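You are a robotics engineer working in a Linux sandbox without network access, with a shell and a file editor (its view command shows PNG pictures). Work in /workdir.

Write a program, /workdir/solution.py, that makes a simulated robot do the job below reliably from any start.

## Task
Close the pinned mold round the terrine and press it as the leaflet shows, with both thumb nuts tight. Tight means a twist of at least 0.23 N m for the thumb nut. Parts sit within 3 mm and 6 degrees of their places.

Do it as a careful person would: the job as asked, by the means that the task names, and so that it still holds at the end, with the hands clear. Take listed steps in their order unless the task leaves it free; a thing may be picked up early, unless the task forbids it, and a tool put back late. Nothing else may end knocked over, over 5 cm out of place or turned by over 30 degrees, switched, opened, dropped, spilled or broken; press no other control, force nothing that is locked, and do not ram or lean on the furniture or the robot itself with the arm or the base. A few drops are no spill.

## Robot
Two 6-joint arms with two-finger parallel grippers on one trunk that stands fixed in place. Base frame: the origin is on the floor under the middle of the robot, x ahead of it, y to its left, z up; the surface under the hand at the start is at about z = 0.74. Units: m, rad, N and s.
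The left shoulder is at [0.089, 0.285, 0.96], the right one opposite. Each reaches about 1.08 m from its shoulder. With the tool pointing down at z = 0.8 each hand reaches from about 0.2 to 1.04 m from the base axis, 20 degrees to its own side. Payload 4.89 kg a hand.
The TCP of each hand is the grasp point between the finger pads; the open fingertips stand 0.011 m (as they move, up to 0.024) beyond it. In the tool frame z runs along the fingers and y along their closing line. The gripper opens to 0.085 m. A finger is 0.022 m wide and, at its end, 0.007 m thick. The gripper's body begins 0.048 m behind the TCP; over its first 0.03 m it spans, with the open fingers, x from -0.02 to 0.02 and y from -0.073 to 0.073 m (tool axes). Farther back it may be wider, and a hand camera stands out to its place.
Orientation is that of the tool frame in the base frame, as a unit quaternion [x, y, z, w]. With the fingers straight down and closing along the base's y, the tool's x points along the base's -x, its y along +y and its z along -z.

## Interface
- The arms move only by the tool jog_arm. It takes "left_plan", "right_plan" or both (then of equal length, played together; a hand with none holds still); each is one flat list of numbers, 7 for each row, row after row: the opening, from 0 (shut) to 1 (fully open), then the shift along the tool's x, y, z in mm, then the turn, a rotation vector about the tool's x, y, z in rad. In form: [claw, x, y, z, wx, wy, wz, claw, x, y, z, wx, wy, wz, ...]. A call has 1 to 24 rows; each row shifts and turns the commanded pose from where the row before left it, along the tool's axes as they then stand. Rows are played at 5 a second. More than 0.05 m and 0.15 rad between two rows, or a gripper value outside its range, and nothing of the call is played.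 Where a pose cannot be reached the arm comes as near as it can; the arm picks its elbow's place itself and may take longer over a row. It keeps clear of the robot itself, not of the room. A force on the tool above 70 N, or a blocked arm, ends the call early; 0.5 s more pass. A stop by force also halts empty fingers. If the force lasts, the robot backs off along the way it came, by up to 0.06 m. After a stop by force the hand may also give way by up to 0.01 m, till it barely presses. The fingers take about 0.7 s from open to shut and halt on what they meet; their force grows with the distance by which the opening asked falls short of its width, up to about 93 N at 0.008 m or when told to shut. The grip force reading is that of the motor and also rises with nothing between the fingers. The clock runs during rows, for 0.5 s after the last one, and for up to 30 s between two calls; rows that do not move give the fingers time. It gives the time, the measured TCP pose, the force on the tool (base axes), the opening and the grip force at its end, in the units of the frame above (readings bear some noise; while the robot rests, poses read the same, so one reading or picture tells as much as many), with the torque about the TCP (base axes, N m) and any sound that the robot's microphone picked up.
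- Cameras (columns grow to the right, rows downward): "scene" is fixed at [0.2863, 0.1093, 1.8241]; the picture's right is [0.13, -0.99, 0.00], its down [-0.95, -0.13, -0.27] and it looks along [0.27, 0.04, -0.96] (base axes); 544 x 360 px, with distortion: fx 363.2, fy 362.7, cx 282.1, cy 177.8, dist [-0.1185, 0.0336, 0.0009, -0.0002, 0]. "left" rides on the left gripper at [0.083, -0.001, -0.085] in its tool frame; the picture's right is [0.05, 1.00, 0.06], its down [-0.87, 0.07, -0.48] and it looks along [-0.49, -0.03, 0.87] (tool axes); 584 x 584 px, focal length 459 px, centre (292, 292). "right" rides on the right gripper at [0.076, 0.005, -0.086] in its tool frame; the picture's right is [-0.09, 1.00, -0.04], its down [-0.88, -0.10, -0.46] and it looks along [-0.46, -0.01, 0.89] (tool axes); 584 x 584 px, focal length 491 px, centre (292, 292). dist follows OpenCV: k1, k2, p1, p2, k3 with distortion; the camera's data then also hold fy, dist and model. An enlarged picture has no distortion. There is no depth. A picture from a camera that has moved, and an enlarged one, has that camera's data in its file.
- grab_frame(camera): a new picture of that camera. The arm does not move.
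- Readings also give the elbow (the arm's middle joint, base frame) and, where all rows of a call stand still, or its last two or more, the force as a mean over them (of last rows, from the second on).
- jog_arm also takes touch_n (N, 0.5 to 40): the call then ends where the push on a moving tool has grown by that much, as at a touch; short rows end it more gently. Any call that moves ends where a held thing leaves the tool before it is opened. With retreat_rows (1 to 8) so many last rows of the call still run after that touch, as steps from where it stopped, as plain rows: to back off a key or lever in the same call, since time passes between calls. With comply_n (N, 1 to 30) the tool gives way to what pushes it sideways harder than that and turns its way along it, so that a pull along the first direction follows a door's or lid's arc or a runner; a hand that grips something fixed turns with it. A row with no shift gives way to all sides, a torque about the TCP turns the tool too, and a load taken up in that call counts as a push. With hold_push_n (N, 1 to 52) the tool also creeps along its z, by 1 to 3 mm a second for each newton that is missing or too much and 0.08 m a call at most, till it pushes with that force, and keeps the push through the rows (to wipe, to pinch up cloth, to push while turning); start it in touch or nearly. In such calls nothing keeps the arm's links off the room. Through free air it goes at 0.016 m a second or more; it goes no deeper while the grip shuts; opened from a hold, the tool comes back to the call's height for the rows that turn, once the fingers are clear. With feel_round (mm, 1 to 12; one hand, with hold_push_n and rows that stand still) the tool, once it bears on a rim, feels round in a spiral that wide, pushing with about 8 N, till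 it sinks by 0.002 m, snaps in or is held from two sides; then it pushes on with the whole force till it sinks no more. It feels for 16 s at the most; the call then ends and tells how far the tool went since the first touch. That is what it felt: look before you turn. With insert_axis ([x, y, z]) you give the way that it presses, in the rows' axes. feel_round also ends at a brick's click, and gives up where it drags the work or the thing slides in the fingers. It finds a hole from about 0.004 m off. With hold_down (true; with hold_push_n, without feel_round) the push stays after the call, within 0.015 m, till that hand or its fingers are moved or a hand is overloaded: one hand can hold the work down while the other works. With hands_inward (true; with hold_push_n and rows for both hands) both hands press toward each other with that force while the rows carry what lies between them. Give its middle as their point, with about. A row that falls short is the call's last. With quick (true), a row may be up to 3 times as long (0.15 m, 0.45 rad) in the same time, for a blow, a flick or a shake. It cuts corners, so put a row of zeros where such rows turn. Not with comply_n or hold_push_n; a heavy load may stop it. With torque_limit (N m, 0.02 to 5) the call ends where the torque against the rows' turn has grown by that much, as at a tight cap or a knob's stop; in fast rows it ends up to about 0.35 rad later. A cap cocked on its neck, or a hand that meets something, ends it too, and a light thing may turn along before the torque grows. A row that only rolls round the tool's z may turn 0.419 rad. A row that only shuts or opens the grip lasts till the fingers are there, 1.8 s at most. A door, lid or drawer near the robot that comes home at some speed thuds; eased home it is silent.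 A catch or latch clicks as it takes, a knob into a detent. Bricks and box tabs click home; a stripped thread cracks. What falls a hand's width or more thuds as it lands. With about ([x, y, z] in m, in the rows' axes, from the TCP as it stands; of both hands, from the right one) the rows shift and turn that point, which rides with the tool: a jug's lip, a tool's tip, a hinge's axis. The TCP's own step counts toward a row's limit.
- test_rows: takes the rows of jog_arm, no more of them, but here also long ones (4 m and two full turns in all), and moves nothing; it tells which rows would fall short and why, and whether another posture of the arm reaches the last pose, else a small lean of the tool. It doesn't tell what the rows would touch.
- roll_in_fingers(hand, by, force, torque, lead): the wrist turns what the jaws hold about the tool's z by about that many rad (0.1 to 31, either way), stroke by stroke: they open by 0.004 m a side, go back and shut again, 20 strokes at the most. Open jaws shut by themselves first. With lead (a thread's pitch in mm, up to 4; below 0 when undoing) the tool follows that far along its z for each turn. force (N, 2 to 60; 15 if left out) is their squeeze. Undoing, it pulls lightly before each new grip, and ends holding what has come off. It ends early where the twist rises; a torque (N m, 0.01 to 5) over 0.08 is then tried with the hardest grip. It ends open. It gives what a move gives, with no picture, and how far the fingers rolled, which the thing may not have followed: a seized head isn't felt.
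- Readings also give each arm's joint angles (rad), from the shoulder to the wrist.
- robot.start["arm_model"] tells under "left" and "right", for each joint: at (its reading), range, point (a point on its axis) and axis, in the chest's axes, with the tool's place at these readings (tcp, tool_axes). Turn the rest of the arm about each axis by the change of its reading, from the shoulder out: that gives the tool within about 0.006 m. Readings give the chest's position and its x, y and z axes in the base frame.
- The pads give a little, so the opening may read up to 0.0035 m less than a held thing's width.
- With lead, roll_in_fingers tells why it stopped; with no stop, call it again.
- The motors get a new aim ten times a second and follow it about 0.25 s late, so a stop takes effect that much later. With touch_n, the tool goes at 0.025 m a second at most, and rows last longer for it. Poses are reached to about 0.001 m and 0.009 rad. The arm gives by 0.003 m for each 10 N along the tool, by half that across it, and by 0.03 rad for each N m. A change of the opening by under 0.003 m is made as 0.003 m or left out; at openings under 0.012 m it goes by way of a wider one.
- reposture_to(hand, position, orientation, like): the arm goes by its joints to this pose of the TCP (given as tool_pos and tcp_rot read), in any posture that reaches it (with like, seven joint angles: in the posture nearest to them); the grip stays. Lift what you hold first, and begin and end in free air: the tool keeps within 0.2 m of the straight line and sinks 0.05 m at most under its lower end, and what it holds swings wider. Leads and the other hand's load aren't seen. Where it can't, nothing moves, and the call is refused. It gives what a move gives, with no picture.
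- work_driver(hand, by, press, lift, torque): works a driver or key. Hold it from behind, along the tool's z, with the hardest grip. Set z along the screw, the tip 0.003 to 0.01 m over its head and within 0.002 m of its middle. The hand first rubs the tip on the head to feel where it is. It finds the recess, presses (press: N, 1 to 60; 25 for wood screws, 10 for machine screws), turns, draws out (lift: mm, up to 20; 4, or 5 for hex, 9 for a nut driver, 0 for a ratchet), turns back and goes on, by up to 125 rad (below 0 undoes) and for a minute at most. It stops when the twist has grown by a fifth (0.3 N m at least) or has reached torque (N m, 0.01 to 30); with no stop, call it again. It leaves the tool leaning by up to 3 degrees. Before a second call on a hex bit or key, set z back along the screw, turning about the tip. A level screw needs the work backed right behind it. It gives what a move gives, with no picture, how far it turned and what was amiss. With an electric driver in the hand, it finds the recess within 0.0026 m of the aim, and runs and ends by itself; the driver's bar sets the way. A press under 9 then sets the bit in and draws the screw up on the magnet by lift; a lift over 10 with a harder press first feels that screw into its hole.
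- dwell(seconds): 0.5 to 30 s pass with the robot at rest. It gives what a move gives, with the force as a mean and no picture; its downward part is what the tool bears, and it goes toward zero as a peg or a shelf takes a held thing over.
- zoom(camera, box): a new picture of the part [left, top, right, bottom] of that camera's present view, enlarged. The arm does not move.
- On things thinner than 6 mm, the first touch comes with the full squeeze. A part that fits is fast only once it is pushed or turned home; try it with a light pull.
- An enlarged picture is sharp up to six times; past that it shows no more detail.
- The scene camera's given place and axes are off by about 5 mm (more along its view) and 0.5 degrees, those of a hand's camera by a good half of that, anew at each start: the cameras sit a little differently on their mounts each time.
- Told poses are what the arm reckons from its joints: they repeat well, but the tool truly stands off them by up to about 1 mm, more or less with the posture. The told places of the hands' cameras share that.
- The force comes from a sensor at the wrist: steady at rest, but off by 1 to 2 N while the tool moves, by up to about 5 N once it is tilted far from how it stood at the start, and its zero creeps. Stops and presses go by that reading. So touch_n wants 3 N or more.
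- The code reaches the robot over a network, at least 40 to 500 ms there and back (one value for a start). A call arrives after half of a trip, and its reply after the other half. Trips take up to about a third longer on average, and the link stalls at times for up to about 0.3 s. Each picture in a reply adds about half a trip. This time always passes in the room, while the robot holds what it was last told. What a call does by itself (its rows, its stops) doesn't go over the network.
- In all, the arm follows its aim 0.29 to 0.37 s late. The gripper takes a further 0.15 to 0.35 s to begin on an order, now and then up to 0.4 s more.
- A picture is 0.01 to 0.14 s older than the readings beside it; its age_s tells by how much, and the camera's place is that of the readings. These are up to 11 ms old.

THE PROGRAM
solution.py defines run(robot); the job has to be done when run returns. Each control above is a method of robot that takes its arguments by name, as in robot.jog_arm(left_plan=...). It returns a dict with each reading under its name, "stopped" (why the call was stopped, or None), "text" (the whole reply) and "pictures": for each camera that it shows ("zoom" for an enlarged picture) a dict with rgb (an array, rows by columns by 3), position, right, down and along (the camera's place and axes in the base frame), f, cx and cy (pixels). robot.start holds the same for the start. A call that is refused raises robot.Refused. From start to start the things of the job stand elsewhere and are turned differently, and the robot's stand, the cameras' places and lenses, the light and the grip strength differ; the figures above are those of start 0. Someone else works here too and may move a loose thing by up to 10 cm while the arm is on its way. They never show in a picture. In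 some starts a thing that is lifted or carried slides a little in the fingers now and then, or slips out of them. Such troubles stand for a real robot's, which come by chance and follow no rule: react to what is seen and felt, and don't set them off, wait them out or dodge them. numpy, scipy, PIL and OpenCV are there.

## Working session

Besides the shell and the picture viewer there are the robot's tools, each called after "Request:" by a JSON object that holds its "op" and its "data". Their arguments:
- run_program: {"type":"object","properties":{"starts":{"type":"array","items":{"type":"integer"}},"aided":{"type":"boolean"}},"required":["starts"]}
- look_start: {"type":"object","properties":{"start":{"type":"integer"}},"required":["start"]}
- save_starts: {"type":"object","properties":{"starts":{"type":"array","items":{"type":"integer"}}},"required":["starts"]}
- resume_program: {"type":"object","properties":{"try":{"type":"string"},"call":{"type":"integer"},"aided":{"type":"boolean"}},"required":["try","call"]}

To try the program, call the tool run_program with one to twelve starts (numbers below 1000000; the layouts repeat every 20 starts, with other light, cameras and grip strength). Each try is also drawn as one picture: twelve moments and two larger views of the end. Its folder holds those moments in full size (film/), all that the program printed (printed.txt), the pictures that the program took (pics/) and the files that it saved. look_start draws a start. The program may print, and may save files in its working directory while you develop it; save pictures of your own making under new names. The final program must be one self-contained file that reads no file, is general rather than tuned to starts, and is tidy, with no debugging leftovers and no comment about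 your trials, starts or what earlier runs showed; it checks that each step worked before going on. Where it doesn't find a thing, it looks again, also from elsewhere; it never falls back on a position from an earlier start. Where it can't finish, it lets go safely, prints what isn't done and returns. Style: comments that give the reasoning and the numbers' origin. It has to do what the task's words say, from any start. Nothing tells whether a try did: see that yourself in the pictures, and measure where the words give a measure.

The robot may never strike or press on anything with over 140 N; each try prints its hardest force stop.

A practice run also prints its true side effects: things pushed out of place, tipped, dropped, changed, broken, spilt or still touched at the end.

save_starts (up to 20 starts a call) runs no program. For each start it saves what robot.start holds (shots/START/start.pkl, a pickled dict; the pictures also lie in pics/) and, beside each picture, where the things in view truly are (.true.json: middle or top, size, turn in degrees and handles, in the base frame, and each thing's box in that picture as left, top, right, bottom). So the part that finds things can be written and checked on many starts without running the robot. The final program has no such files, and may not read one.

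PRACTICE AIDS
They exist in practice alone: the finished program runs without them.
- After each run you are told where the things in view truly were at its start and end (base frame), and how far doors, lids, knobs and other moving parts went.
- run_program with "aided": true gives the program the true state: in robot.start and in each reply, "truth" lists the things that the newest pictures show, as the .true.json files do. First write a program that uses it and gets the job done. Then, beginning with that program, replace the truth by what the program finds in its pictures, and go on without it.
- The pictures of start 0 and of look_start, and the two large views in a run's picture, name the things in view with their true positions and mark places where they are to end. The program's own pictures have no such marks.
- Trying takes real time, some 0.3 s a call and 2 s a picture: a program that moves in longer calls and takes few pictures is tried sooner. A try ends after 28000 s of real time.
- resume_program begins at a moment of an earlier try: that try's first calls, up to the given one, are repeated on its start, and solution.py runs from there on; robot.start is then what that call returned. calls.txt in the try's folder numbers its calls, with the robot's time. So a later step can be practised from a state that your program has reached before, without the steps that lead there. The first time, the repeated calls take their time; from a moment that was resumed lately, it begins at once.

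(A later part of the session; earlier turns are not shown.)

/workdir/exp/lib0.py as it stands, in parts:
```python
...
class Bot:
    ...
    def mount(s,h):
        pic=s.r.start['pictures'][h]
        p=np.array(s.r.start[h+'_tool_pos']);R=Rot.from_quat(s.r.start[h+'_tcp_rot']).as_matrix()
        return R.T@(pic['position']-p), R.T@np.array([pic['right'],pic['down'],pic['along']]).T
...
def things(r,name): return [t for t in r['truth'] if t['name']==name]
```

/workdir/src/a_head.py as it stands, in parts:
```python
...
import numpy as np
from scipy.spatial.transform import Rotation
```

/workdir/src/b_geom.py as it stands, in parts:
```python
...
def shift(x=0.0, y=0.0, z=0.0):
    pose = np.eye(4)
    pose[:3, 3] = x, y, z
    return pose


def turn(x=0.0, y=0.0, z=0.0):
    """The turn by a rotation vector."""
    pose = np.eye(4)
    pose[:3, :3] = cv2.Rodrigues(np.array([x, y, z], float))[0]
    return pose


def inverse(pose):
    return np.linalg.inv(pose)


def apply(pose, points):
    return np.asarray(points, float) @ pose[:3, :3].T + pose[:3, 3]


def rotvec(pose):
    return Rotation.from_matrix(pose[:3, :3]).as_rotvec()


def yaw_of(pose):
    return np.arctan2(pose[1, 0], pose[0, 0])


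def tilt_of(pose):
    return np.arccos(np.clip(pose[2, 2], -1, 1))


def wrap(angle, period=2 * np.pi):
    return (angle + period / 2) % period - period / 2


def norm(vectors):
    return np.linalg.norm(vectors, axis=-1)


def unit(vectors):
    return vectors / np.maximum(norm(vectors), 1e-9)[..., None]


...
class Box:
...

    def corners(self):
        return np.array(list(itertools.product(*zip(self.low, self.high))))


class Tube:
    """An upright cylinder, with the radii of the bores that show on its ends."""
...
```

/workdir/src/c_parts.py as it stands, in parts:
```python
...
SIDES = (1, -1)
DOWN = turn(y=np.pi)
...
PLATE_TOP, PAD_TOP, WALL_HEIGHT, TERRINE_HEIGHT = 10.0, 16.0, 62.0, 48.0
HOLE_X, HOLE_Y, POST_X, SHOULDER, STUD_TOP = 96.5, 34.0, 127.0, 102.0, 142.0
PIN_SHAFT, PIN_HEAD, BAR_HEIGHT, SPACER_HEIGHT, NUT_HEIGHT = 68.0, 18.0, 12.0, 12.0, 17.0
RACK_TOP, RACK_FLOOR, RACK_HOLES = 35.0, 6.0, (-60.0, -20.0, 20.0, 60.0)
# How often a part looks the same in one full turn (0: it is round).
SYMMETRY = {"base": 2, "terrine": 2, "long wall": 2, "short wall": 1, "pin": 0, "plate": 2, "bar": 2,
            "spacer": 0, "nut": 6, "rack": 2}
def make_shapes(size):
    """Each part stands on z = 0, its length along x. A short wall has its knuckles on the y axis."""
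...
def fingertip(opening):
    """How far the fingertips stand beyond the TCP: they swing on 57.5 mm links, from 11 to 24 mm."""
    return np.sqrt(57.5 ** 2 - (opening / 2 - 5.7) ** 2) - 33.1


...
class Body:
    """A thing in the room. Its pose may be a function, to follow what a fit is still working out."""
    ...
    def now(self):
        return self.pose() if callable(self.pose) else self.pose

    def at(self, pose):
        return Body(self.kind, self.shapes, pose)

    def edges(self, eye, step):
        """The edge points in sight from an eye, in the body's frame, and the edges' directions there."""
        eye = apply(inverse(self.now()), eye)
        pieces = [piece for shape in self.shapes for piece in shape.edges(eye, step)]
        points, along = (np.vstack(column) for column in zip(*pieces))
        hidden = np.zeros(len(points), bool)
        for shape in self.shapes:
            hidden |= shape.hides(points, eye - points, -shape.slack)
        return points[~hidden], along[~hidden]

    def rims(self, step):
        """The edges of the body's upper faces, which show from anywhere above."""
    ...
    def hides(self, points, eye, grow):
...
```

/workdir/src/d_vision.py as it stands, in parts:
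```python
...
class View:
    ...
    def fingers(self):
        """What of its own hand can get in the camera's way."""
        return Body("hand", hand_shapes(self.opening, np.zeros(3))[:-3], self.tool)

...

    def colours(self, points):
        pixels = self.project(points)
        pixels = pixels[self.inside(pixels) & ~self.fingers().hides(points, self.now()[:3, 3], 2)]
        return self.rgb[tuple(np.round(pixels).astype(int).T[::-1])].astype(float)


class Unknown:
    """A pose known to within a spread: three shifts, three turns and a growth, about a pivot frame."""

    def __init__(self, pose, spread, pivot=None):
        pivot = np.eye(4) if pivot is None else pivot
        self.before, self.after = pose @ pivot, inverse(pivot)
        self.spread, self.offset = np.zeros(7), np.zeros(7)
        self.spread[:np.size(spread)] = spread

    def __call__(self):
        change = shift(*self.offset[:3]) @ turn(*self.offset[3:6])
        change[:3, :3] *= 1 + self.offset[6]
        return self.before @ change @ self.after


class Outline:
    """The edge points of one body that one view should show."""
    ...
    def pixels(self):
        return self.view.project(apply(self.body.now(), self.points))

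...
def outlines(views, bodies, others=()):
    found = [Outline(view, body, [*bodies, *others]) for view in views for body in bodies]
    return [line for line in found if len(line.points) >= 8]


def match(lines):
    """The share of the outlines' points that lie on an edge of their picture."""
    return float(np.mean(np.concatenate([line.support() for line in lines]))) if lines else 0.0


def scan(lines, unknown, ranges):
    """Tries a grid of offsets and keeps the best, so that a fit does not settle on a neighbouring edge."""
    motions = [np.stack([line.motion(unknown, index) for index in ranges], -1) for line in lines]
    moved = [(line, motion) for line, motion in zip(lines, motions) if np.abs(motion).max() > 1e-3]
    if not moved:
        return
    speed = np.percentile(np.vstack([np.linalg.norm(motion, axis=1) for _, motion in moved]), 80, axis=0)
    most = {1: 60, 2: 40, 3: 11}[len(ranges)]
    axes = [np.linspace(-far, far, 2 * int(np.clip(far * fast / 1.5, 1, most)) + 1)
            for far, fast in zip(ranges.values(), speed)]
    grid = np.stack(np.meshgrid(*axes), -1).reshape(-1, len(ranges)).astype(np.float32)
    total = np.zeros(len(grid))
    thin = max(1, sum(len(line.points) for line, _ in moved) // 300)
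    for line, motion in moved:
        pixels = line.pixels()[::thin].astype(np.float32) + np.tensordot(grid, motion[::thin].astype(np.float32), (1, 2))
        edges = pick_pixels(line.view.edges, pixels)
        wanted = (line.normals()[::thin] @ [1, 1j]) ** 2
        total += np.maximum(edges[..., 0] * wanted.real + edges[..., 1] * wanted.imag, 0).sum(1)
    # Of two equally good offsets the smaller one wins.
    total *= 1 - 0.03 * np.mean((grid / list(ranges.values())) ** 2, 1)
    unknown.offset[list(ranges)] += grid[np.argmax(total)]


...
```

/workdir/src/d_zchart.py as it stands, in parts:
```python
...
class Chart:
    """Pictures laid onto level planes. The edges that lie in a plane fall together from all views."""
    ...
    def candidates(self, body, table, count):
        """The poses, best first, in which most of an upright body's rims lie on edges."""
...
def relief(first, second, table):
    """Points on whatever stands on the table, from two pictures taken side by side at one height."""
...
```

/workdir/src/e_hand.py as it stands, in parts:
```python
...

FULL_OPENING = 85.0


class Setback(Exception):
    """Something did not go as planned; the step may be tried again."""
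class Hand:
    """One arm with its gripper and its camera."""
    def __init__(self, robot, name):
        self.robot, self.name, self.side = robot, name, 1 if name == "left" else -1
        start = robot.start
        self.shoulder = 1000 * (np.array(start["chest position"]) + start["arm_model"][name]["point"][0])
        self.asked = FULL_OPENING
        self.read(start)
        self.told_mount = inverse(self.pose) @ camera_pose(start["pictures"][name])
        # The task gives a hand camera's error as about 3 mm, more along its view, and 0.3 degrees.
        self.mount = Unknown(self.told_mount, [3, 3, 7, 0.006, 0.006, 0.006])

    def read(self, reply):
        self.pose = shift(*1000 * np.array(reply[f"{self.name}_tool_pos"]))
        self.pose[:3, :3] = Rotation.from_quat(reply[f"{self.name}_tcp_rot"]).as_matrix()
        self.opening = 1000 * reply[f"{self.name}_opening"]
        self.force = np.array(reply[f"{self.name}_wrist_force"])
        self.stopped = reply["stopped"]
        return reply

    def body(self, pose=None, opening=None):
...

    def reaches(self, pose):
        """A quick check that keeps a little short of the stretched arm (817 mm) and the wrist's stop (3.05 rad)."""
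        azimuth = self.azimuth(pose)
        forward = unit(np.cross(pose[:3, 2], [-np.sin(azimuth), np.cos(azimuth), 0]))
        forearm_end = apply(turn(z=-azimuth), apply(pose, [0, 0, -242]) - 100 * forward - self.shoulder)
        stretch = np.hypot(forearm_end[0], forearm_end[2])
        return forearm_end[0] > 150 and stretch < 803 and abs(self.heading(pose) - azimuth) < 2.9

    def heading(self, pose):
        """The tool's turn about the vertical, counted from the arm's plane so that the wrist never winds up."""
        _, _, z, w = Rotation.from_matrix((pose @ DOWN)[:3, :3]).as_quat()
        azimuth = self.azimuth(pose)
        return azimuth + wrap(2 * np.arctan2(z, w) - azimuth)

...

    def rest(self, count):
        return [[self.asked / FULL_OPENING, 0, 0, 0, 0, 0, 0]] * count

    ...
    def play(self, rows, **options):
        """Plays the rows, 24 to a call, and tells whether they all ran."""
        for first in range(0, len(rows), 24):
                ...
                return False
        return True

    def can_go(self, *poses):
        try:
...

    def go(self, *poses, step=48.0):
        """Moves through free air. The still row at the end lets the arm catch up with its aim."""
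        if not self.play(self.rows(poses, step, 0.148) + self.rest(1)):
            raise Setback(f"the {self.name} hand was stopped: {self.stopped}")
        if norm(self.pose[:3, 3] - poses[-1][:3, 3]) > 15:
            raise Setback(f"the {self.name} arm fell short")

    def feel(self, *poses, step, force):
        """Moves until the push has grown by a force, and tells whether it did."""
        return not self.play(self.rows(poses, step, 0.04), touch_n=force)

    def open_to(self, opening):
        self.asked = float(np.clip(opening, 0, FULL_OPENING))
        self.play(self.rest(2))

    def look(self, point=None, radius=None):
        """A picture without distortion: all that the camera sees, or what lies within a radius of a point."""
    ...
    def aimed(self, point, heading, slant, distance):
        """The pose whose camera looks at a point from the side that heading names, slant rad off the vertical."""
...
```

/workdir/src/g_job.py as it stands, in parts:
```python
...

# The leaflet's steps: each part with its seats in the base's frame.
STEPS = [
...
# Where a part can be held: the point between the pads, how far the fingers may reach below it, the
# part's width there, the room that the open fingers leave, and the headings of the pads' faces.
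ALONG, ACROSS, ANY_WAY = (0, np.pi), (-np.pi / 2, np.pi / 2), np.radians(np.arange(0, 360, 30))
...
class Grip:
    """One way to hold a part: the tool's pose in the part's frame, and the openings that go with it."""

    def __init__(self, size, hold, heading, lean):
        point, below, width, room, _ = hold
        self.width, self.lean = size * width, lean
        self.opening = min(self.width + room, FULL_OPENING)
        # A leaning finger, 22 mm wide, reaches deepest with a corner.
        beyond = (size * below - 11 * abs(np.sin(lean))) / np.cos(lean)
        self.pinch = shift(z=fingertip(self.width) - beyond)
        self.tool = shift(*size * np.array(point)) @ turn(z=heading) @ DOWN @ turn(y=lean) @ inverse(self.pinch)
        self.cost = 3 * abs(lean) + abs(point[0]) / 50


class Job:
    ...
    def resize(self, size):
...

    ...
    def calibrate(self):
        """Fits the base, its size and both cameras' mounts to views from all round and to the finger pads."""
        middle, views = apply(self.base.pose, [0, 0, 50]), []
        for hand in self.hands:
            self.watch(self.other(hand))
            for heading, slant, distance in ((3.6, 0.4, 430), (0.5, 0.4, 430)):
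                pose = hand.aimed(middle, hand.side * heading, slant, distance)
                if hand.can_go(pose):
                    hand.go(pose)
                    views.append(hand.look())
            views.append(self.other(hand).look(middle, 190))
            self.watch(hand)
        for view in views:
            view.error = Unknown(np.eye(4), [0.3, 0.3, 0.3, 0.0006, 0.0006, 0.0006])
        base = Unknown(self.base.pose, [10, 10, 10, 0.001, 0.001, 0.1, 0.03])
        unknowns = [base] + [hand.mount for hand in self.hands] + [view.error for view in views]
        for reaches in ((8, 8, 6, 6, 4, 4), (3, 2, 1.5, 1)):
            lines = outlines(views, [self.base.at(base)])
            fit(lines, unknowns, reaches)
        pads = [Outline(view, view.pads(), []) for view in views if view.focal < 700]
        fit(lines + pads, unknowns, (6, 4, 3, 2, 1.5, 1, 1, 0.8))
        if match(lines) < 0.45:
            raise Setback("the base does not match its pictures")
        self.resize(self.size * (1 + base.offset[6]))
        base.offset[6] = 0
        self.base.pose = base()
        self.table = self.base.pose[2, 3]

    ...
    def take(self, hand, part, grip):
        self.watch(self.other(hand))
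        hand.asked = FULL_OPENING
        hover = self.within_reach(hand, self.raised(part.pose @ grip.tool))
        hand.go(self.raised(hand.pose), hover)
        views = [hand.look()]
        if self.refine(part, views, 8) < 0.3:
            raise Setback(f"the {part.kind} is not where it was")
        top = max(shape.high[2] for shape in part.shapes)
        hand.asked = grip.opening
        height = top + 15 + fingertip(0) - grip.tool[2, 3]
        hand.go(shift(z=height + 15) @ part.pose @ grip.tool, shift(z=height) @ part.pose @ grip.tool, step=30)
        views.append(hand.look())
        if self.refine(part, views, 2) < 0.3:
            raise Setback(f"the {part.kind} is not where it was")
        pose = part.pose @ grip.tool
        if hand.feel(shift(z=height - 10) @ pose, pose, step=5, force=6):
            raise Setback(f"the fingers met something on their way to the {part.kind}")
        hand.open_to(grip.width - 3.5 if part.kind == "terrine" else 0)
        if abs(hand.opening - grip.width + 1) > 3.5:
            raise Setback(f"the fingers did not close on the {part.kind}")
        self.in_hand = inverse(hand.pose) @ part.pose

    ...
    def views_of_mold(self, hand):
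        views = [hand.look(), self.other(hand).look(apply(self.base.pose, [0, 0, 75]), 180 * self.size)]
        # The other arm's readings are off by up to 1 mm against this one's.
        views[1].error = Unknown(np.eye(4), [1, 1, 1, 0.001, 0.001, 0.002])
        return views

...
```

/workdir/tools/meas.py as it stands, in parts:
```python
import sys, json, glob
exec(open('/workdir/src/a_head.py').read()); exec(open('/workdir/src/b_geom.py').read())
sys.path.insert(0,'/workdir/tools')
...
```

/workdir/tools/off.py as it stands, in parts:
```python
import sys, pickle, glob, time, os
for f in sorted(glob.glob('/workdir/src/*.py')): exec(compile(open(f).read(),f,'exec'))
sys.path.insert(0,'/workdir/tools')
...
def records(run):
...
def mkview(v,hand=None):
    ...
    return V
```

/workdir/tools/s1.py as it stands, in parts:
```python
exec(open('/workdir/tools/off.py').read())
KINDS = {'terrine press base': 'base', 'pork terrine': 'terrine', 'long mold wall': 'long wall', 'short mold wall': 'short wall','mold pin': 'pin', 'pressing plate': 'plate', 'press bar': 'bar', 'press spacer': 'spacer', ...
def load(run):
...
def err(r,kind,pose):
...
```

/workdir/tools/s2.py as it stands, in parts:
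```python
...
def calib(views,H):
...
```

View /workdir/v/a.png

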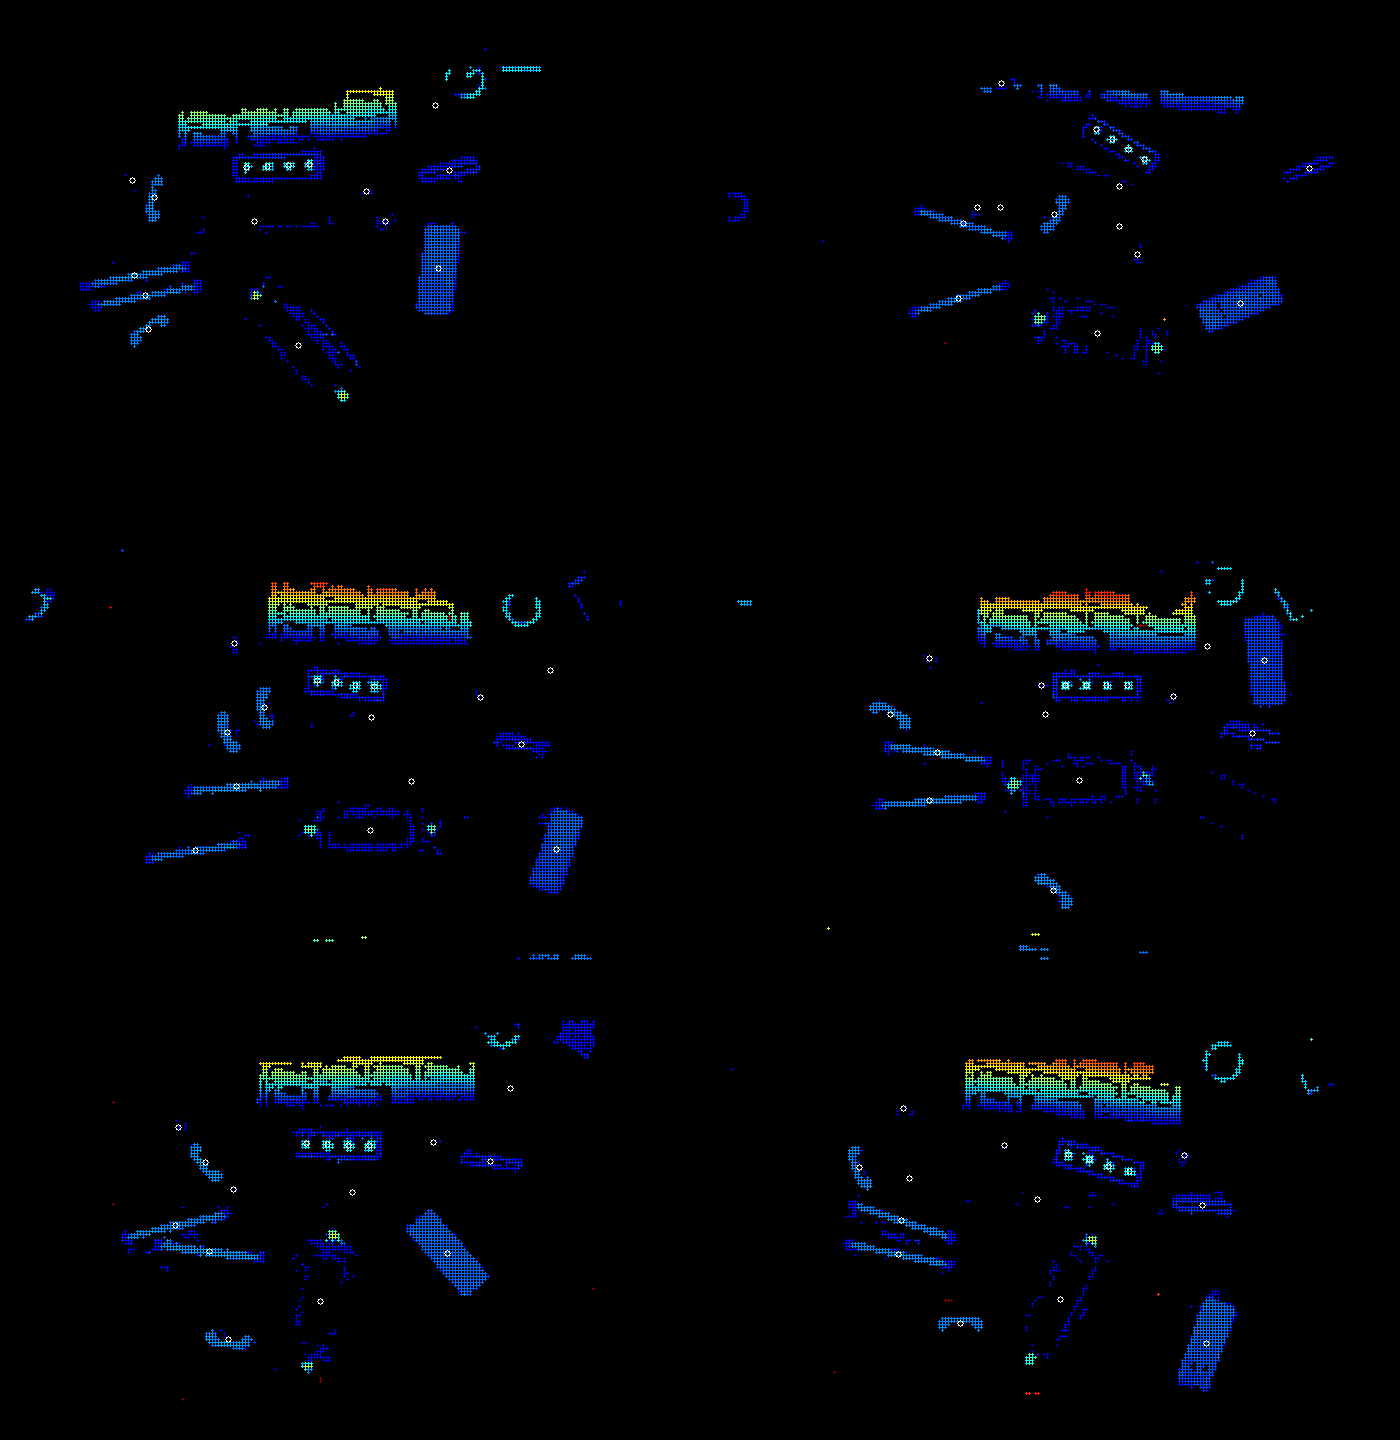

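```bash
cd /workdir
grep -h "open_to" runs/011_start3/log.txt | awk '{print $4,$5,$6,$7}' | tr '\n' ';' | cut -c1-1500; echo; grep -h "STOP" runs/011_start*/log.txt | sed 's/.*STOP//; s/row [0-9]*//; s/of [0-9]*//' | sort | uniq -c | sort -rn | cut -c1-300 | head; grep -h "roll_in" runs/011_start3/log.txt | cut -c1-400 | head -5; grep -n -A6 "left the tool" runs/011_start9/log.txt | cut -c1-200 | head -12
```

```text
open_to 54.4 -> 55.7;open_to 64.9 -> 65.3;open_to 0 -> 3.8;open_to 10.6 -> 10.9;open_to 0 -> 3.8;open_to 10.6 -> 10.9;open_to 0 -> 16.0;open_to 23.0 -> 22.7;open_to 0 -> 16.0;open_to 23.0 -> 22.4;open_to 0 -> 13.4;open_to 21.0 -> 21.1;open_to 0 -> 13.4;open_to 21.0 -> 21.1;open_to 0 -> 13.4;open_to 21.0 -> 21.1;open_to 0 -> 13.4;open_to 21.0 -> 21.1;open_to 0 -> 16.0;open_to 23.0 -> 22.7;open_to 0 -> 24.0;open_to 31.0 -> 30.7;open_to 0 -> 21.1;open_to 29.0 -> 29.4;open_to 0 -> 22.1;open_to 29.0 -> 29.1;open_to 0 -> 32.0;open_to 0 -> 32.0;

     28  jog_arm stopped in  (left hand): the force on the tool changed by as much as was asked; the commanded pose now lies on the row's line, as far along as the tool got
     10  roll_in_fingers the jaws are shut, and hold nothing
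      8  jog_arm stopped in  (right hand): the force on the tool changed by as much as was asked; the commanded pose now lies on the row's line, as far along as the tool got
      4  roll_in_fingers the twist at the wrist rose to the torque asked for
      2  roll_in_fingers the grip shut on nothing
[ 523.6 #343]   TEXT roll_in_fingers fingers rolled: 16.232 | strokes: 6
[ 593.7 #346]   TEXT roll_in_fingers fingers rolled: 15.708 | strokes: 6
[ 663.8 #349]   TEXT roll_in_fingers fingers rolled: 15.708 | strokes: 6
[ 689.0 #352]   STOP roll_in_fingers the twist at the wrist rose to the torque asked for
[ 689.0 #352]   TEXT roll_in_fingers fingers rolled: 1.431 | strokes: 3 | stopped: the twist at the wrist rose to the torque asked for
```

```bash
cd /workdir && grep -h -B3 -A4 "left the tool" runs/01*/log.txt | cut -c1-260 | head -14; grep -h "left the tool" runs/01*/printed.txt | head -3; grep -h "open_to 0" runs/01[012]*/log.txt | awk '{print $NF=="" ? "" : $0}' | sed 's/.*-> //; s/ F.*//' | sort -n | head -14 | tr '\n' ' '; python3 - <<'E'
import pickle
d=pickle.load(open('/workdir/shots/0/start.pkl','rb'))
for k,v in d['arm_model']['left'].items(): print(k,v)
E
```

```text
[ 372.1 #214]   refine plate [-0.16  0.11 -1.36] [4. 9. 1.] z -2.4 pl210:0.84 pl220:0.76 cpu 0.0
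[ 375.1 #215]     feel r [ 705. -282.  769.] err [0.   0.48 0.15] [ 3. -4.  4.] F [-0.2  0.5 -0.2] w 30.4 
[ 377.1 #216]     open_to 0 -> 16.1 F [-0.9  0.4  0.1]
[ 378.8 #217]   STOP jog_arm stopped in row 5 (right hand): the held thing left the tool; the commanded pose is now the measured one
[ 378.8 #217] Traceback (most recent call last):
  File "solution.py", line 952, in run
    try: _run(Spy(robot))
         ~~~~^^^^^^^^^^^^
--
    r = f(self, *a, **k)
  File "solution.py", line 540, in go
    raise Setback(f"the {self.name} hand was stopped: {self.stopped}")
<run_path>.Setback: the right hand was stopped: stopped in row 5 (right hand): the held thing left the tool; the commanded pose is now the measured one

<run_path>.Setback: the right hand was stopped: stopped in row 5 (right hand): the held thing left the tool; the commanded pose is now the measured one
3.6 3.6 3.8 3.8 3.9 3.9 3.9 3.9 4.0 4.0 4.4 4.4 13.1 13.1 at [-0.21031, 0.1199, 0.0, 1.60605, 1.72439, 1.56975, -0.20874]
range [[-2.96706, 2.96706], [-1.65806, 1.95477], [0.0, 0.0], [0.03491, 2.86234], [-1.15192, 4.76475], [-2.96706, 2.96706], [-3.05433, 3.05433]]
point [[0.06, 0.42, 0.0], [0.0888, 0.285, 0.0], [0.0888, 0.285, 0.0], [0.1112, 0.4238, 0.4219], [0.49, 0.5046, 0.3614], [0.5165, 0.3804, 0.3614], [0.6141, 0.4011, 0.2612]]
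axis [[0.0, 0.0, -1.0], [-0.2087, 0.978, 0.0], [0.0, 0.0, 0.0], [-0.2087, 0.978, 0.0], [0.2087, -0.978, 0.0], [0.978, 0.2087, -0.0016], [0.0013, 0.0014, 1.0]]
slides [False, False, False, False, False, False, False]
tcp [0.6139, 0.4009, 0.1192]
tool_axes [[-1.0, -0.0015, 0.0013], [-0.0015, 1.0, -0.0014], [-0.0013, -0.0014, -1.0]]
```

```bash
cd /workdir && git init -q . 2>/dev/null; printf 'runs\nshots\ndata\nv\npics\nstart0\n__pycache__\n' > .gitignore; git add -A >/dev/null; git -c user.name=a -c user.email=a@b commit -qm "before rework"; 
git mv src/d_zchart.py src/e_chart.py; git mv src/e_hand.py src/f_hand.py; git rm -q --cached src/g_job.py; rm src/g_job.py
python3 - <<'E'
p='/workdir/src/a_head.py'; s=open(p).read()
s=s.replace("from scipy.spatial.transform","from scipy.spatial import KDTree\nfrom scipy.spatial.transform")
open(p,'w').write(s)

p='/workdir/src/c_parts.py'; s=open(p).read()
s=s.replace('''    def edges(self, eye, step):
        """The edge points in sight''','''    def corners(self):
        return np.vstack([shape.corners() for shape in self.shapes])

    def edges(self, eye, step):
        """The edge points in sight''')
s+='''
    def lands_on(self, points, gap):
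        """Which points the body passes within a gap of, if it comes straight down to its pose."""
        return self.hides(points - [0, 0, 0.9 * gap], points - [0, 0, 1000], gap)
'''
open(p,'w').write(s)

p='/workdir/src/d_vision.py'; s=open(p).read()
a=s.index('    def colours(self'); b=s.index('class Unknown')
s=s[:a].rstrip()+'\n\n\n'+s[b:]
a=s.index('def match(lines)'); b=s.index('def scan(')
s=s[:a]+'''def match(lines):
    """The share of the outlines that lies on edges of the pictures.

    A long part that is off along its length still lies on its long edges, so the others count as much as they do.
    """
    if not lines:
        return 0.0
    support = np.concatenate([line.support() for line in lines])
    lengthwise = np.concatenate([np.abs(line.along[:, 0]) > 0.999 for line in lines])
    shares = [(support[group].sum() + 5 * support.mean()) / (group.sum() + 5) for group in (lengthwise, ~lengthwise)]
    return float(np.sqrt(np.prod(shares)))


'''+s[b:]
open(p,'w').write(s)

p='/workdir/src/f_hand.py'; s=open(p).read()
a=s.index('    def reaches('); b=s.index('    def heading(')
s=s[:a]+'''    def wrist_joints(self, pose):
        azimuth, last = self.azimuth(pose), apply(pose, [0, 0, -242])
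        across = np.array([-np.sin(azimuth), np.cos(azimuth), 0])
        middle = last - 100 * unit(np.cross(pose[:3, 2], across))
        return np.array([middle + 134 * self.side * across, middle, last])

    def reaches(self, pose):
        """A quick check that keeps a little short of the stretched arm (817 mm) and the wrist's stop (3.05 rad)."""
        forearm_end = apply(turn(z=-self.azimuth(pose)), self.wrist_joints(pose)[0] - self.shoulder)
        return forearm_end[0] > 150 and norm(forearm_end) < 803 and abs(self.winding(pose)) < 2.9

    def winding(self, pose):
        """The tool's turn about the vertical, counted from the arm's plane."""
        upright = pose @ DOWN
        return wrap(np.arctan2(upright[1, 0] - upright[0, 1], upright[0, 0] + upright[1, 1]) - self.azimuth(pose))

    def way(self, start, goal, step, swing):
        """Poses on the straight line, at most step mm and swing rad apart, that never turn through the wrist's stop."""

        def numbers(pose):
            heading = self.azimuth(pose) + self.winding(pose)
            return np.array([*pose[:3, 3], *rotvec(pose @ DOWN @ turn(z=-heading))[:2], heading])

        first, last = numbers(start), numbers(goal)
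        for count in itertools.count(int(max(norm(last[:3] - first[:3]) / step, norm(last[3:] - first[3:]) / swing)) + 2):
            poses = [shift(*at[:3]) @ turn(*at[3:5]) @ turn(z=at[5]) @ DOWN for at in np.linspace(first, last, count)]
            if all(norm(rotvec(inverse(before) @ after)) <= swing for before, after in zip(poses, poses[1:])):
                return poses[1:]

    def rows(self, goals, step, swing, pause=0):
        rows, last = [], self.pose
        for goal in goals:
            for pose in self.way(last, goal, step, swing):
                move, last = inverse(last) @ pose, pose
                rows.append([self.asked / FULL_OPENING, *move[:3, 3], *rotvec(move)])
            rows += self.rest(pause)
        return rows

'''+s[s.index('    def rest('):]
a=s.index('    def go('); b=s.index('    def feel(')
s=s[:a]+'''    def go(self, *poses, step=48.0):
        """Moves through free air. The arm lags by two rows, so it pauses that long at each pose, not to cut the corner."""
        for goals in (poses, poses[-1:]):
            if not self.play(self.rows(goals, step, 0.148, 2)[:-1]):
                raise Setback(f"the {self.name} hand was stopped: {self.stopped}")
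            if norm(self.pose[:3, 3] - poses[-1][:3, 3]) < 5:
                return
        raise Setback(f"the {self.name} arm fell short")

'''+s[b:]
s=s.replace('''        self.stopped = reply["stopped"]
        return reply
''','''        self.stopped = reply["stopped"] or ""
        if "left the tool" in self.stopped and self.load:
            lost, self.load = self.load, None
            raise Setback(f"the {lost.kind} slipped out of the fingers")
        return reply
''')
s=s.replace('''        self.asked = FULL_OPENING
        self.read(start)''','''        # The load is what the fingers hold, with its pose in the tool frame.
        self.asked, self.load = FULL_OPENING, None
        self.read(start)''')
s=s.replace('''        self.force = np.array(reply[f"{self.name}_wrist_force"])\n''','')
s+='''
    def crowding(self, pose, opening, points):
        """A cost that grows as the hand, coming straight down, passes closer to any of the points."""
        # The wrist's joints are about 65 mm in radius; only a leaning hand brings them low.
        for joint in self.wrist_joints(pose):
            if np.any(norm(points[points[:, 2] > joint[2] - 75, :2] - joint[:2]) < 75):
                return BLOCKED
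        body, cost = self.body(pose, opening), 0
        points = points[(norm(points[:, :2] - pose[:2, 3]) < 250) & (points[:, 2] > pose[2, 3] - 80)]
        for gap, price in ((10, 0.3), (5, 0.7), (2.5, 2), (1, 6), (0, BLOCKED)):
            points = points[body.lands_on(points, gap)]
            if not len(points):
                break
            cost = price
        return cost
'''
s=s.replace("FULL_OPENING = 85.0\n","FULL_OPENING = 85.0\nBLOCKED = 100.0\n")
open(p,'w').write(s)
E
cat > src/g_bench.py <<'E'


# ---------------------------------------------------------------------------
# What stands on the table, and how the hands get about over it
# ---------------------------------------------------------------------------

# Large parts come first: a small one is not looked for on them, where their holes would pass for it.
STOCK = {"bar": 1, "plate": 1, "terrine": 1, "rack": 1, "long wall": 2, "short wall": 2, "pin": 4, "nut": 2, "spacer": 2}
# The patch of the table that the arms reach, as its middle and half its sides.
PATCH = (650, 0), (450, 660)
# Below this match an outline has only found the chance edges of other things.
FOUND = 0.4


class Bench:
    def __init__(self, robot):
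        self.hands = [Hand(robot, "left"), Hand(robot, "right")]
        self.size, self.shapes, self.table = 1.0, make_shapes(1.0), 740.0
        self.base, self.loose, self.placed = None, [], []
        # Points on the things that are no parts of the press.
        self.clutter = np.zeros((0, 3))
        self.surveys = 0

    def other(self, hand):
        return self.hands[hand is self.hands[0]]

    def bodies(self, but=None):
        return [body for body in [self.base, *self.loose, *self.placed] if body is not but]

    def obstacles(self, but=None):
        """Points on the upper edges of all that a hand must not touch."""
        edges = [apply(body.now(), body.edges(body.now()[:3, 3] + [0, 0, 5000], 3)[0]) for body in self.bodies(but)]
        return np.vstack([self.clutter, *edges])

    def aloft(self, hand, pose, extra=0):
        """The pose above, where the hand and its load clear the studs by 20 mm, drawn in as far as the arm needs."""
        hanging = pose[2, 3] - apply(pose @ hand.load.pose, hand.load.corners())[:, 2].min() if hand.load else 0
        rise = max(self.table + STUD_TOP * self.size + 20 + max(hanging, 30) + extra - pose[2, 3], 0)
        inward = unit(hand.shoulder[:2] - pose[:2, 3])
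        return max((shift(*way * inward, rise) @ pose for way in range(0, 200, 5)), key=hand.reaches)

    def travel(self, hand, goal):
        """Up and across to above a goal, by a higher way if tall things stand near the low one."""

        def bumps(pose):
            return (hand.crowding(shift(z=-15) @ pose, hand.asked, self.clutter) > 0
                    or hand.load and hand.load.at(shift(z=-15) @ pose @ hand.load.pose).lands_on(self.clutter, 15).any())

        for extra in (0, 50, 100, 150):
            route = [self.aloft(hand, pose, extra) for pose in (hand.pose, goal)]
            if not any(bumps(pose) for pose in hand.way(*route, 30, 0.3)):
                break
        hand.go(*route, *[self.aloft(hand, goal)] * (extra > 0))

    def lookout(self, hand):
        """Where a free hand watches from: on its own side, square to the mold, aimed so high that it sees over its fingers."""
        middle, square = apply(self.base.pose, [0, 0, 150]), yaw_of(self.base.pose) + np.pi / 2
        headings = sorted(hand.side * np.radians(np.arange(55, 130, 10)), key=lambda way: abs(wrap(way - square, np.pi)))
        return max((hand.aimed(middle, heading, 1.1, 470) for heading in headings), key=hand.reaches)

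    def watch(self, hand):
        pose = self.lookout(hand)
        if norm(pose[:3, 3] - hand.pose[:3, 3]) > 30:
            hand.asked = FULL_OPENING
            self.travel(hand, pose)

    def sweep(self):
        """Pairs of pictures from 470 mm over the table, which overlap by half. The far ones lean out to take in tall things."""
        # Each new survey looks from a little elsewhere.
        aside = (0, -40, 40)[self.surveys % 3]
        self.surveys += 1

        def station(hand, x, y):
            camera = shift(x + aside, hand.side * (y + aside), self.table + 470) @ turn(y=-0.25 * (x > 700))
            return camera @ hand.aimed(np.zeros(3), -hand.side * np.pi / 2, 0, 0)

        for hand in sorted(self.hands, key=lambda hand: -hand.side * hand.pose[1, 3]):
            hand.asked = FULL_OPENING
            self.travel(hand, station(hand, 400, 420))
        views = []
        for hand, (x, y), half in itertools.product(
                self.hands, ((600, 420), (790, 420), (790, 140), (600, 140), (400, 140), (400, 420)), (17, -17)):
            hand.go(station(hand, x + half, y - half))
            views.append(hand.look())
        return views

    def find_base(self, views):
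        """On a coarse chart, since at first neither its size, the table's height nor the cameras' errors are known."""
        chart, options = Chart(views, *PATCH, 4), []
        for size in (self.size,) if self.base else (0.94, 1.0, 1.06):
            base = Body("base", make_shapes(size)["base"], None)
            for votes, pose in chart.candidates(Body("base", base.shapes[:2], None), self.table, 3):
                place = Unknown(pose, [10, 10, 1, 0, 0, 0.1] if self.base else [10, 10, 10, 0, 0, 0.1, 0.03])
                lines = outlines(views, [base.at(place)])
                if lines:
                    fit(lines, [place], (8, 8, 6, 6, 4, 4, 3, 2))
                    score, grown = votes + match(lines), size * (1 + place.offset[6])
                    place.offset[6] = 0
                    options.append((score, grown, place()))
        return max(options, key=lambda option: option[0])[1:]

    def calibrate(self):
        """Fits the base, its size and both cameras' mounts to views from all round and to the finger pads."""
        middle, views, pads = apply(self.base.pose, [0, 0, 50]), [], []
        for hand in self.hands:
            self.watch(self.other(hand))
            for heading in (3.6, 0.5):
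                pose = hand.aimed(middle, hand.side * heading, 0.4, 430)
                if hand.can_go(pose):
                    self.travel(hand, pose)
                    views.append(hand.look())
                    pads.append(Outline(views[-1], views[-1].pads(), []))
            views.append(self.other(hand).look(middle, 190))
            self.watch(hand)
        for view in views:
            view.error = Unknown(np.eye(4), [0.3, 0.3, 0.3, 0.0006, 0.0006, 0.0006])
        base = Unknown(self.base.pose, [10, 10, 10, 0.001, 0.001, 0.1, 0.03])
        unknowns = [base] + [hand.mount for hand in self.hands] + [view.error for view in views]
        for reaches in ((8, 8, 6, 6, 4, 4), (3, 2, 1.5, 1)):
            lines = outlines(views, [self.base.at(base)])
            fit(lines, unknowns, reaches)
        fit(lines + pads, unknowns, (6, 4, 3, 2, 1.5, 1, 1, 0.8))
        if match(lines) < FOUND:
            self.base = None
            for hand in self.hands:
                hand.mount.offset[:] = 0
            raise Setback("the base of the press was not found")
        size, base.offset[6] = self.size * (1 + base.offset[6]), 0
        self.set_base(size, base())

    def set_base(self, size, pose):
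        self.size, self.shapes, self.table = size, make_shapes(size), pose[2, 3]
        self.base = Body("base", self.shapes["base"], pose)

    def refine(self, part, views, play):
        """Moves a loose part's pose onto its pictures, by up to play mm, and gives its outlines."""
        # The terrine and the plate may rest on the edge of a board, and pins lean in their rack.
        rise, tilt = {"terrine": (2.5, 0.05), "plate": (2.5, 0.05), "pin": (1.5, 0.02)}.get(part.kind, (1.5, 0.003))
        spin = 0.1 if SYMMETRY[part.kind] else 0
        pose = Unknown(part.pose, [play, play, rise, tilt, tilt, spin], shift(z=part.corners()[:, 2].max() / 2))
        scan(outlines(views, [part.at(pose)], self.bodies(part)), pose,
             {0: play, 1: play, 5: play / 100} if spin else {0: play, 1: play})
        lines = outlines(views, [part.at(pose)], self.bodies(part))
        fit(lines, [pose])
        part.pose = pose()
        return lines

    def find_parts(self, views):
        chart, known, self.loose = Chart(views, *PATCH, 1.4), self.loose, []
        for kind, count in STOCK.items():
            count -= sum(body.kind == kind for body in self.placed)
            model = Body(kind, self.shapes[kind], None)
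            poses = [body.pose for body in known if body.kind == kind]
            if kind == "pin":
                poses += [rack.pose @ shift(self.size * x, 0, self.size * RACK_FLOOR)
                          for rack in self.loose if rack.kind == "rack" for x in RACK_HOLES]
            elif count:
                poses += [pose for board in (0, 8) for _, pose in chart.candidates(model, self.table + board, count + 2)]
            parts = [model.at(pose) for pose in poses]
            scores = {part: match(self.refine(part, views, 2.5)) for part in parts}
            for part in sorted(parts, key=scores.get, reverse=True):
                if count and scores[part] > FOUND and self.has_room(part):
                    self.loose.append(part)
                    count -= 1

    def has_room(self, part):
        """Whether most of a part lies clear of the bodies found before it."""
        points = apply(part.pose, part.rims(4)[0])
        covered = np.any([body.hides(points, points + [0, 0, 1], 2) for body in self.bodies()], 0)
        return covered.mean() < 0.3

    def find_clutter(self, views):
        points = np.vstack([relief(first, second, self.table) for first, second in zip(views[::2], views[1::2])])
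        # A true edge fills a 6 mm cell with points and goes on in the cells beside it; a false match stands alone.
        cells, counts = np.unique(np.round(points / 6), axis=0, return_counts=True)
        points = 6 * cells[counts >= 8]
        for body in self.bodies():
            points = points[~body.hides(points, points + [0, 0, 1000], 18)]
        self.clutter = points[KDTree(points).query_ball_point(points, 20, return_length=True) >= 6]

    def survey(self):
        views, first = self.sweep(), self.base is None
        self.set_base(*self.find_base(views[::2]))
        if first:
            self.find_clutter(views)
            self.calibrate()
        self.find_parts(views[::2])
        self.find_clutter(views)

    def examine(self, hand, part, pose, plays):
        """Finds the base, and a part in the hand or on the base, in the same two pictures, so that errors cancel."""
        views = [hand.look(), self.other(hand).look(apply(self.base.pose, [0, 0, 85]), 180 * self.size)]
        hand.pose = views[0].tool
        # The other arm's readings are off by up to 1 mm against this one's.
        views[1].error = Unknown(np.eye(4), [1, 1, 1, 0.001, 0.001, 0.002])
        base = Unknown(self.base.pose, [2, 2, 1, 0.0005, 0.0005, 0.01])
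        bodies = [self.base.at(base), part.at(lambda: (views[0].tool if hand.load else base()) @ pose())]
        others = [body for body in self.placed if body is not part] + [hand.body()]
        fit(outlines(views, bodies[:1], others + bodies[1:]), [base, views[1].error], (8, 6, 4, 3, 2, 1.5))
        unknowns, results = [base, pose, views[1].error], []
        starts = [unknown.offset for unknown in unknowns]
        for ranges in plays:
            for unknown, start in zip(unknowns, starts):
                unknown.offset = start.copy()
            scan(outlines(views, bodies[1:], others + bodies[:1]), pose, ranges)
            lines = outlines(views, bodies, others)
            fit(lines, unknowns)
            results.append(([match([line for line in lines if line.body is body]) for body in bodies], base(), pose()))
        # A wider search has more chance edges to pick from, so it has to do clearly better.
        _, (matches, base_pose, part_pose) = max(enumerate(results), key=lambda item: item[1][0][1] - 0.03 * item[0])
        if matches[0] < 0.75 * FOUND:
            raise Setback("the base is not where it was")
        self.base.pose = base_pose
        if matches[1] < 0.75 * FOUND:
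            raise Setback(f"the {part.kind} is not where it should be")
        return part_pose
E
cat > src/h_job.py <<'E'


# ---------------------------------------------------------------------------
# The job
# ---------------------------------------------------------------------------

ENDS = (np.eye(4), turn(z=np.pi))

# The leaflet's steps: each part with its seats in the base's frame.
STEPS = [
    ("terrine", [shift(z=PAD_TOP)]),
    ("long wall", [end @ shift(0, HOLE_Y, PLATE_TOP) for end in ENDS]),
    ("short wall", [end @ shift(HOLE_X, 0, PLATE_TOP) for end in ENDS]),
    ("pin", [end @ shift(HOLE_X, side * HOLE_Y, PLATE_TOP + WALL_HEIGHT - PIN_SHAFT) for side in SIDES for end in ENDS]),
    ("plate", [shift(z=PAD_TOP + TERRINE_HEIGHT)]),
    ("bar", [shift(z=SHOULDER)]),
    ("spacer", [end @ shift(POST_X, 0, SHOULDER + BAR_HEIGHT) for end in ENDS]),
    ("nut", [end @ shift(POST_X, 0, SHOULDER + BAR_HEIGHT + SPACER_HEIGHT) for end in ENDS]),
]

# How far above its seat a part first meets what guides it.
ENTRY = {"terrine": 0, "long wall": PAD_TOP - PLATE_TOP, "short wall": WALL_HEIGHT + 3, "pin": PIN_SHAFT,
         "plate": PLATE_TOP + WALL_HEIGHT + PIN_HEAD - PAD_TOP - TERRINE_HEIGHT, "bar": STUD_TOP - SHOULDER,
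         "spacer": STUD_TOP - SHOULDER - BAR_HEIGHT, "nut": STUD_TOP - SHOULDER - BAR_HEIGHT - SPACER_HEIGHT}

# A short wall has under 1 mm of play and no chamfer, so it goes in askew: rolled, one lower corner after the
# other passes between the long walls; pitched, its knuckles pass their ends. Rows: x, y, height, roll, pitch.
ASKEW = [(0, -1.5, 68, -0.08, 0), (0, -1.5, 62.5, -0.08, 0), (0, 1.3, 61.5, -0.08, 0), (0, 1.3, 57.5, -0.08, 0),
         (0, 0, 52, 0, 0), (-0.7, 0, 38, 0, 0.06), (-0.7, 0, 27, 0, 0.06), (0.3, 0, 18, 0, 0)]

# Where a part can be held: the point between the pads, how far the fingers may reach below it, the
# part's width there, the room that the open fingers leave, and the headings of the pads' faces.
ALONG, ACROSS, ANY_WAY = (0, np.pi), (-np.pi / 2, np.pi / 2), np.radians(np.arange(0, 360, 30))
HOLDS = {
    "terrine": [((0, 0, 25), 19, 58, 24, ALONG)],
    "long wall": [((x, 0, 58.5), 3.3, 3.6, 12, ALONG) for x in (0, -25, 25)],
    "short wall": [((6, 33 * side, 54), 8, 16, 10, ALONG) for side in SIDES]
    + [((-9.3, 11 * side, 58.5), 3.3, 3.6, 12, ACROSS) for side in SIDES],
    "pin": [((0, 0, 78), 9, 13.8, 10, ANY_WAY)],
    "plate": [((0, 0, 28), 10, 16, 14, ALONG)],
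    "bar": [((x, 0, 7), 5, 24, 14, ALONG) for x in (0, -25, 25, -50, 50)],
    "spacer": [((0, 0, 7), 5, 22, 12, ANY_WAY)],
    "nut": [((0, 0, 11.5), 6, 32, 12, ANY_WAY[::2])],
}
LEANS = np.radians([0, -10, 10, -20, 20, -32, 32])

# The studs' pitch, and how far a nut is turned on before the fingers first let go of it.
PITCH, FIRST_TURN = 2.0, 4.0
# Half as much again as the 0.23 N m that count as tight.
TORQUE = 0.35


class Grip:
    """One way to hold a part: the tool's pose in the part's frame, and the openings that go with it."""

    def __init__(self, size, hold, heading, lean):
        point, below, width, room, _ = hold
        self.width = size * width
        self.opening = min(self.width + room, FULL_OPENING)
        # A leaning finger, 22 mm wide, reaches deepest with a corner.
        beyond = (size * below - 11 * abs(np.sin(lean))) / np.cos(lean)
        self.pinch = shift(z=fingertip(self.width) - beyond)
        self.tool = shift(*size * np.array(point)) @ turn(z=heading) @ DOWN @ turn(y=lean) @ inverse(self.pinch)
        self.cost = 3 * abs(lean) + abs(point[0]) / 50


class Transfer:
    """One part's way, in one hand and one grip, to its goal in the base's frame."""

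    def __init__(self, bench, hand, part, grip, goal):
        self.bench, self.hand, self.part, self.grip, self.goal = bench, hand, part, grip, goal

    def confirm(self, views, play):
        """Looks at the part once more, since someone may have moved it."""
        views.append(self.hand.look())
        lines = self.bench.refine(self.part, views, play)
        if match([line for line in lines if line.view is views[-1]]) < FOUND:
            raise Setback(f"the {self.part.kind} is not where it was")

    def take(self):
        bench, hand, part, grip = self.bench, self.hand, self.part, self.grip
        bench.watch(bench.other(hand))
        hand.asked, views = FULL_OPENING, []
        bench.travel(hand, part.pose @ grip.tool)
        self.confirm(views, 8)
        # The second look is from where the fingertips are 15 mm over the part.
        height = apply(part.pose, part.corners())[:, 2].max() + 15 + fingertip(0) - (part.pose @ grip.tool)[2, 3]
        hand.asked = grip.opening
        hand.approach(shift(z=height) @ part.pose @ grip.tool)
        self.confirm(views, 2)
        hand.approach(shift(z=height - 10) @ part.pose @ grip.tool, part.pose @ grip.tool)
        # The terrine is squeezed just enough to carry it; all else is rigid and gets the full grip.
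        hand.open_to(grip.width - 3.5 if part.kind == "terrine" else 0)
        if abs(hand.opening - grip.width) > min(4.5, grip.width / 2):
            raise Setback(f"the fingers did not close on the {part.kind}")
        hand.load = part.at(inverse(hand.pose) @ part.pose)
        # Slowly and straight at first, which draws a pin out of its rack.
        hand.go(shift(z=60) @ hand.pose, step=12)

    def over_goal(self, x=0, y=0, height=0, roll=0, pitch=0):
        return self.bench.base.pose @ self.goal @ shift(x, y, height) @ turn(roll, pitch) @ inverse(self.hand.load.pose)

    def held_off(self):
        return offset_from(self.goal, self.part, inverse(self.bench.base.pose) @ self.hand.pose @ self.hand.load.pose)

    def measure(self):
        """Finds how the part sits in the fingers: between flat pads it can slide two ways and swivel."""
        load = self.hand.load
        spin = 0.2 if load.kind == "nut" else 0.02
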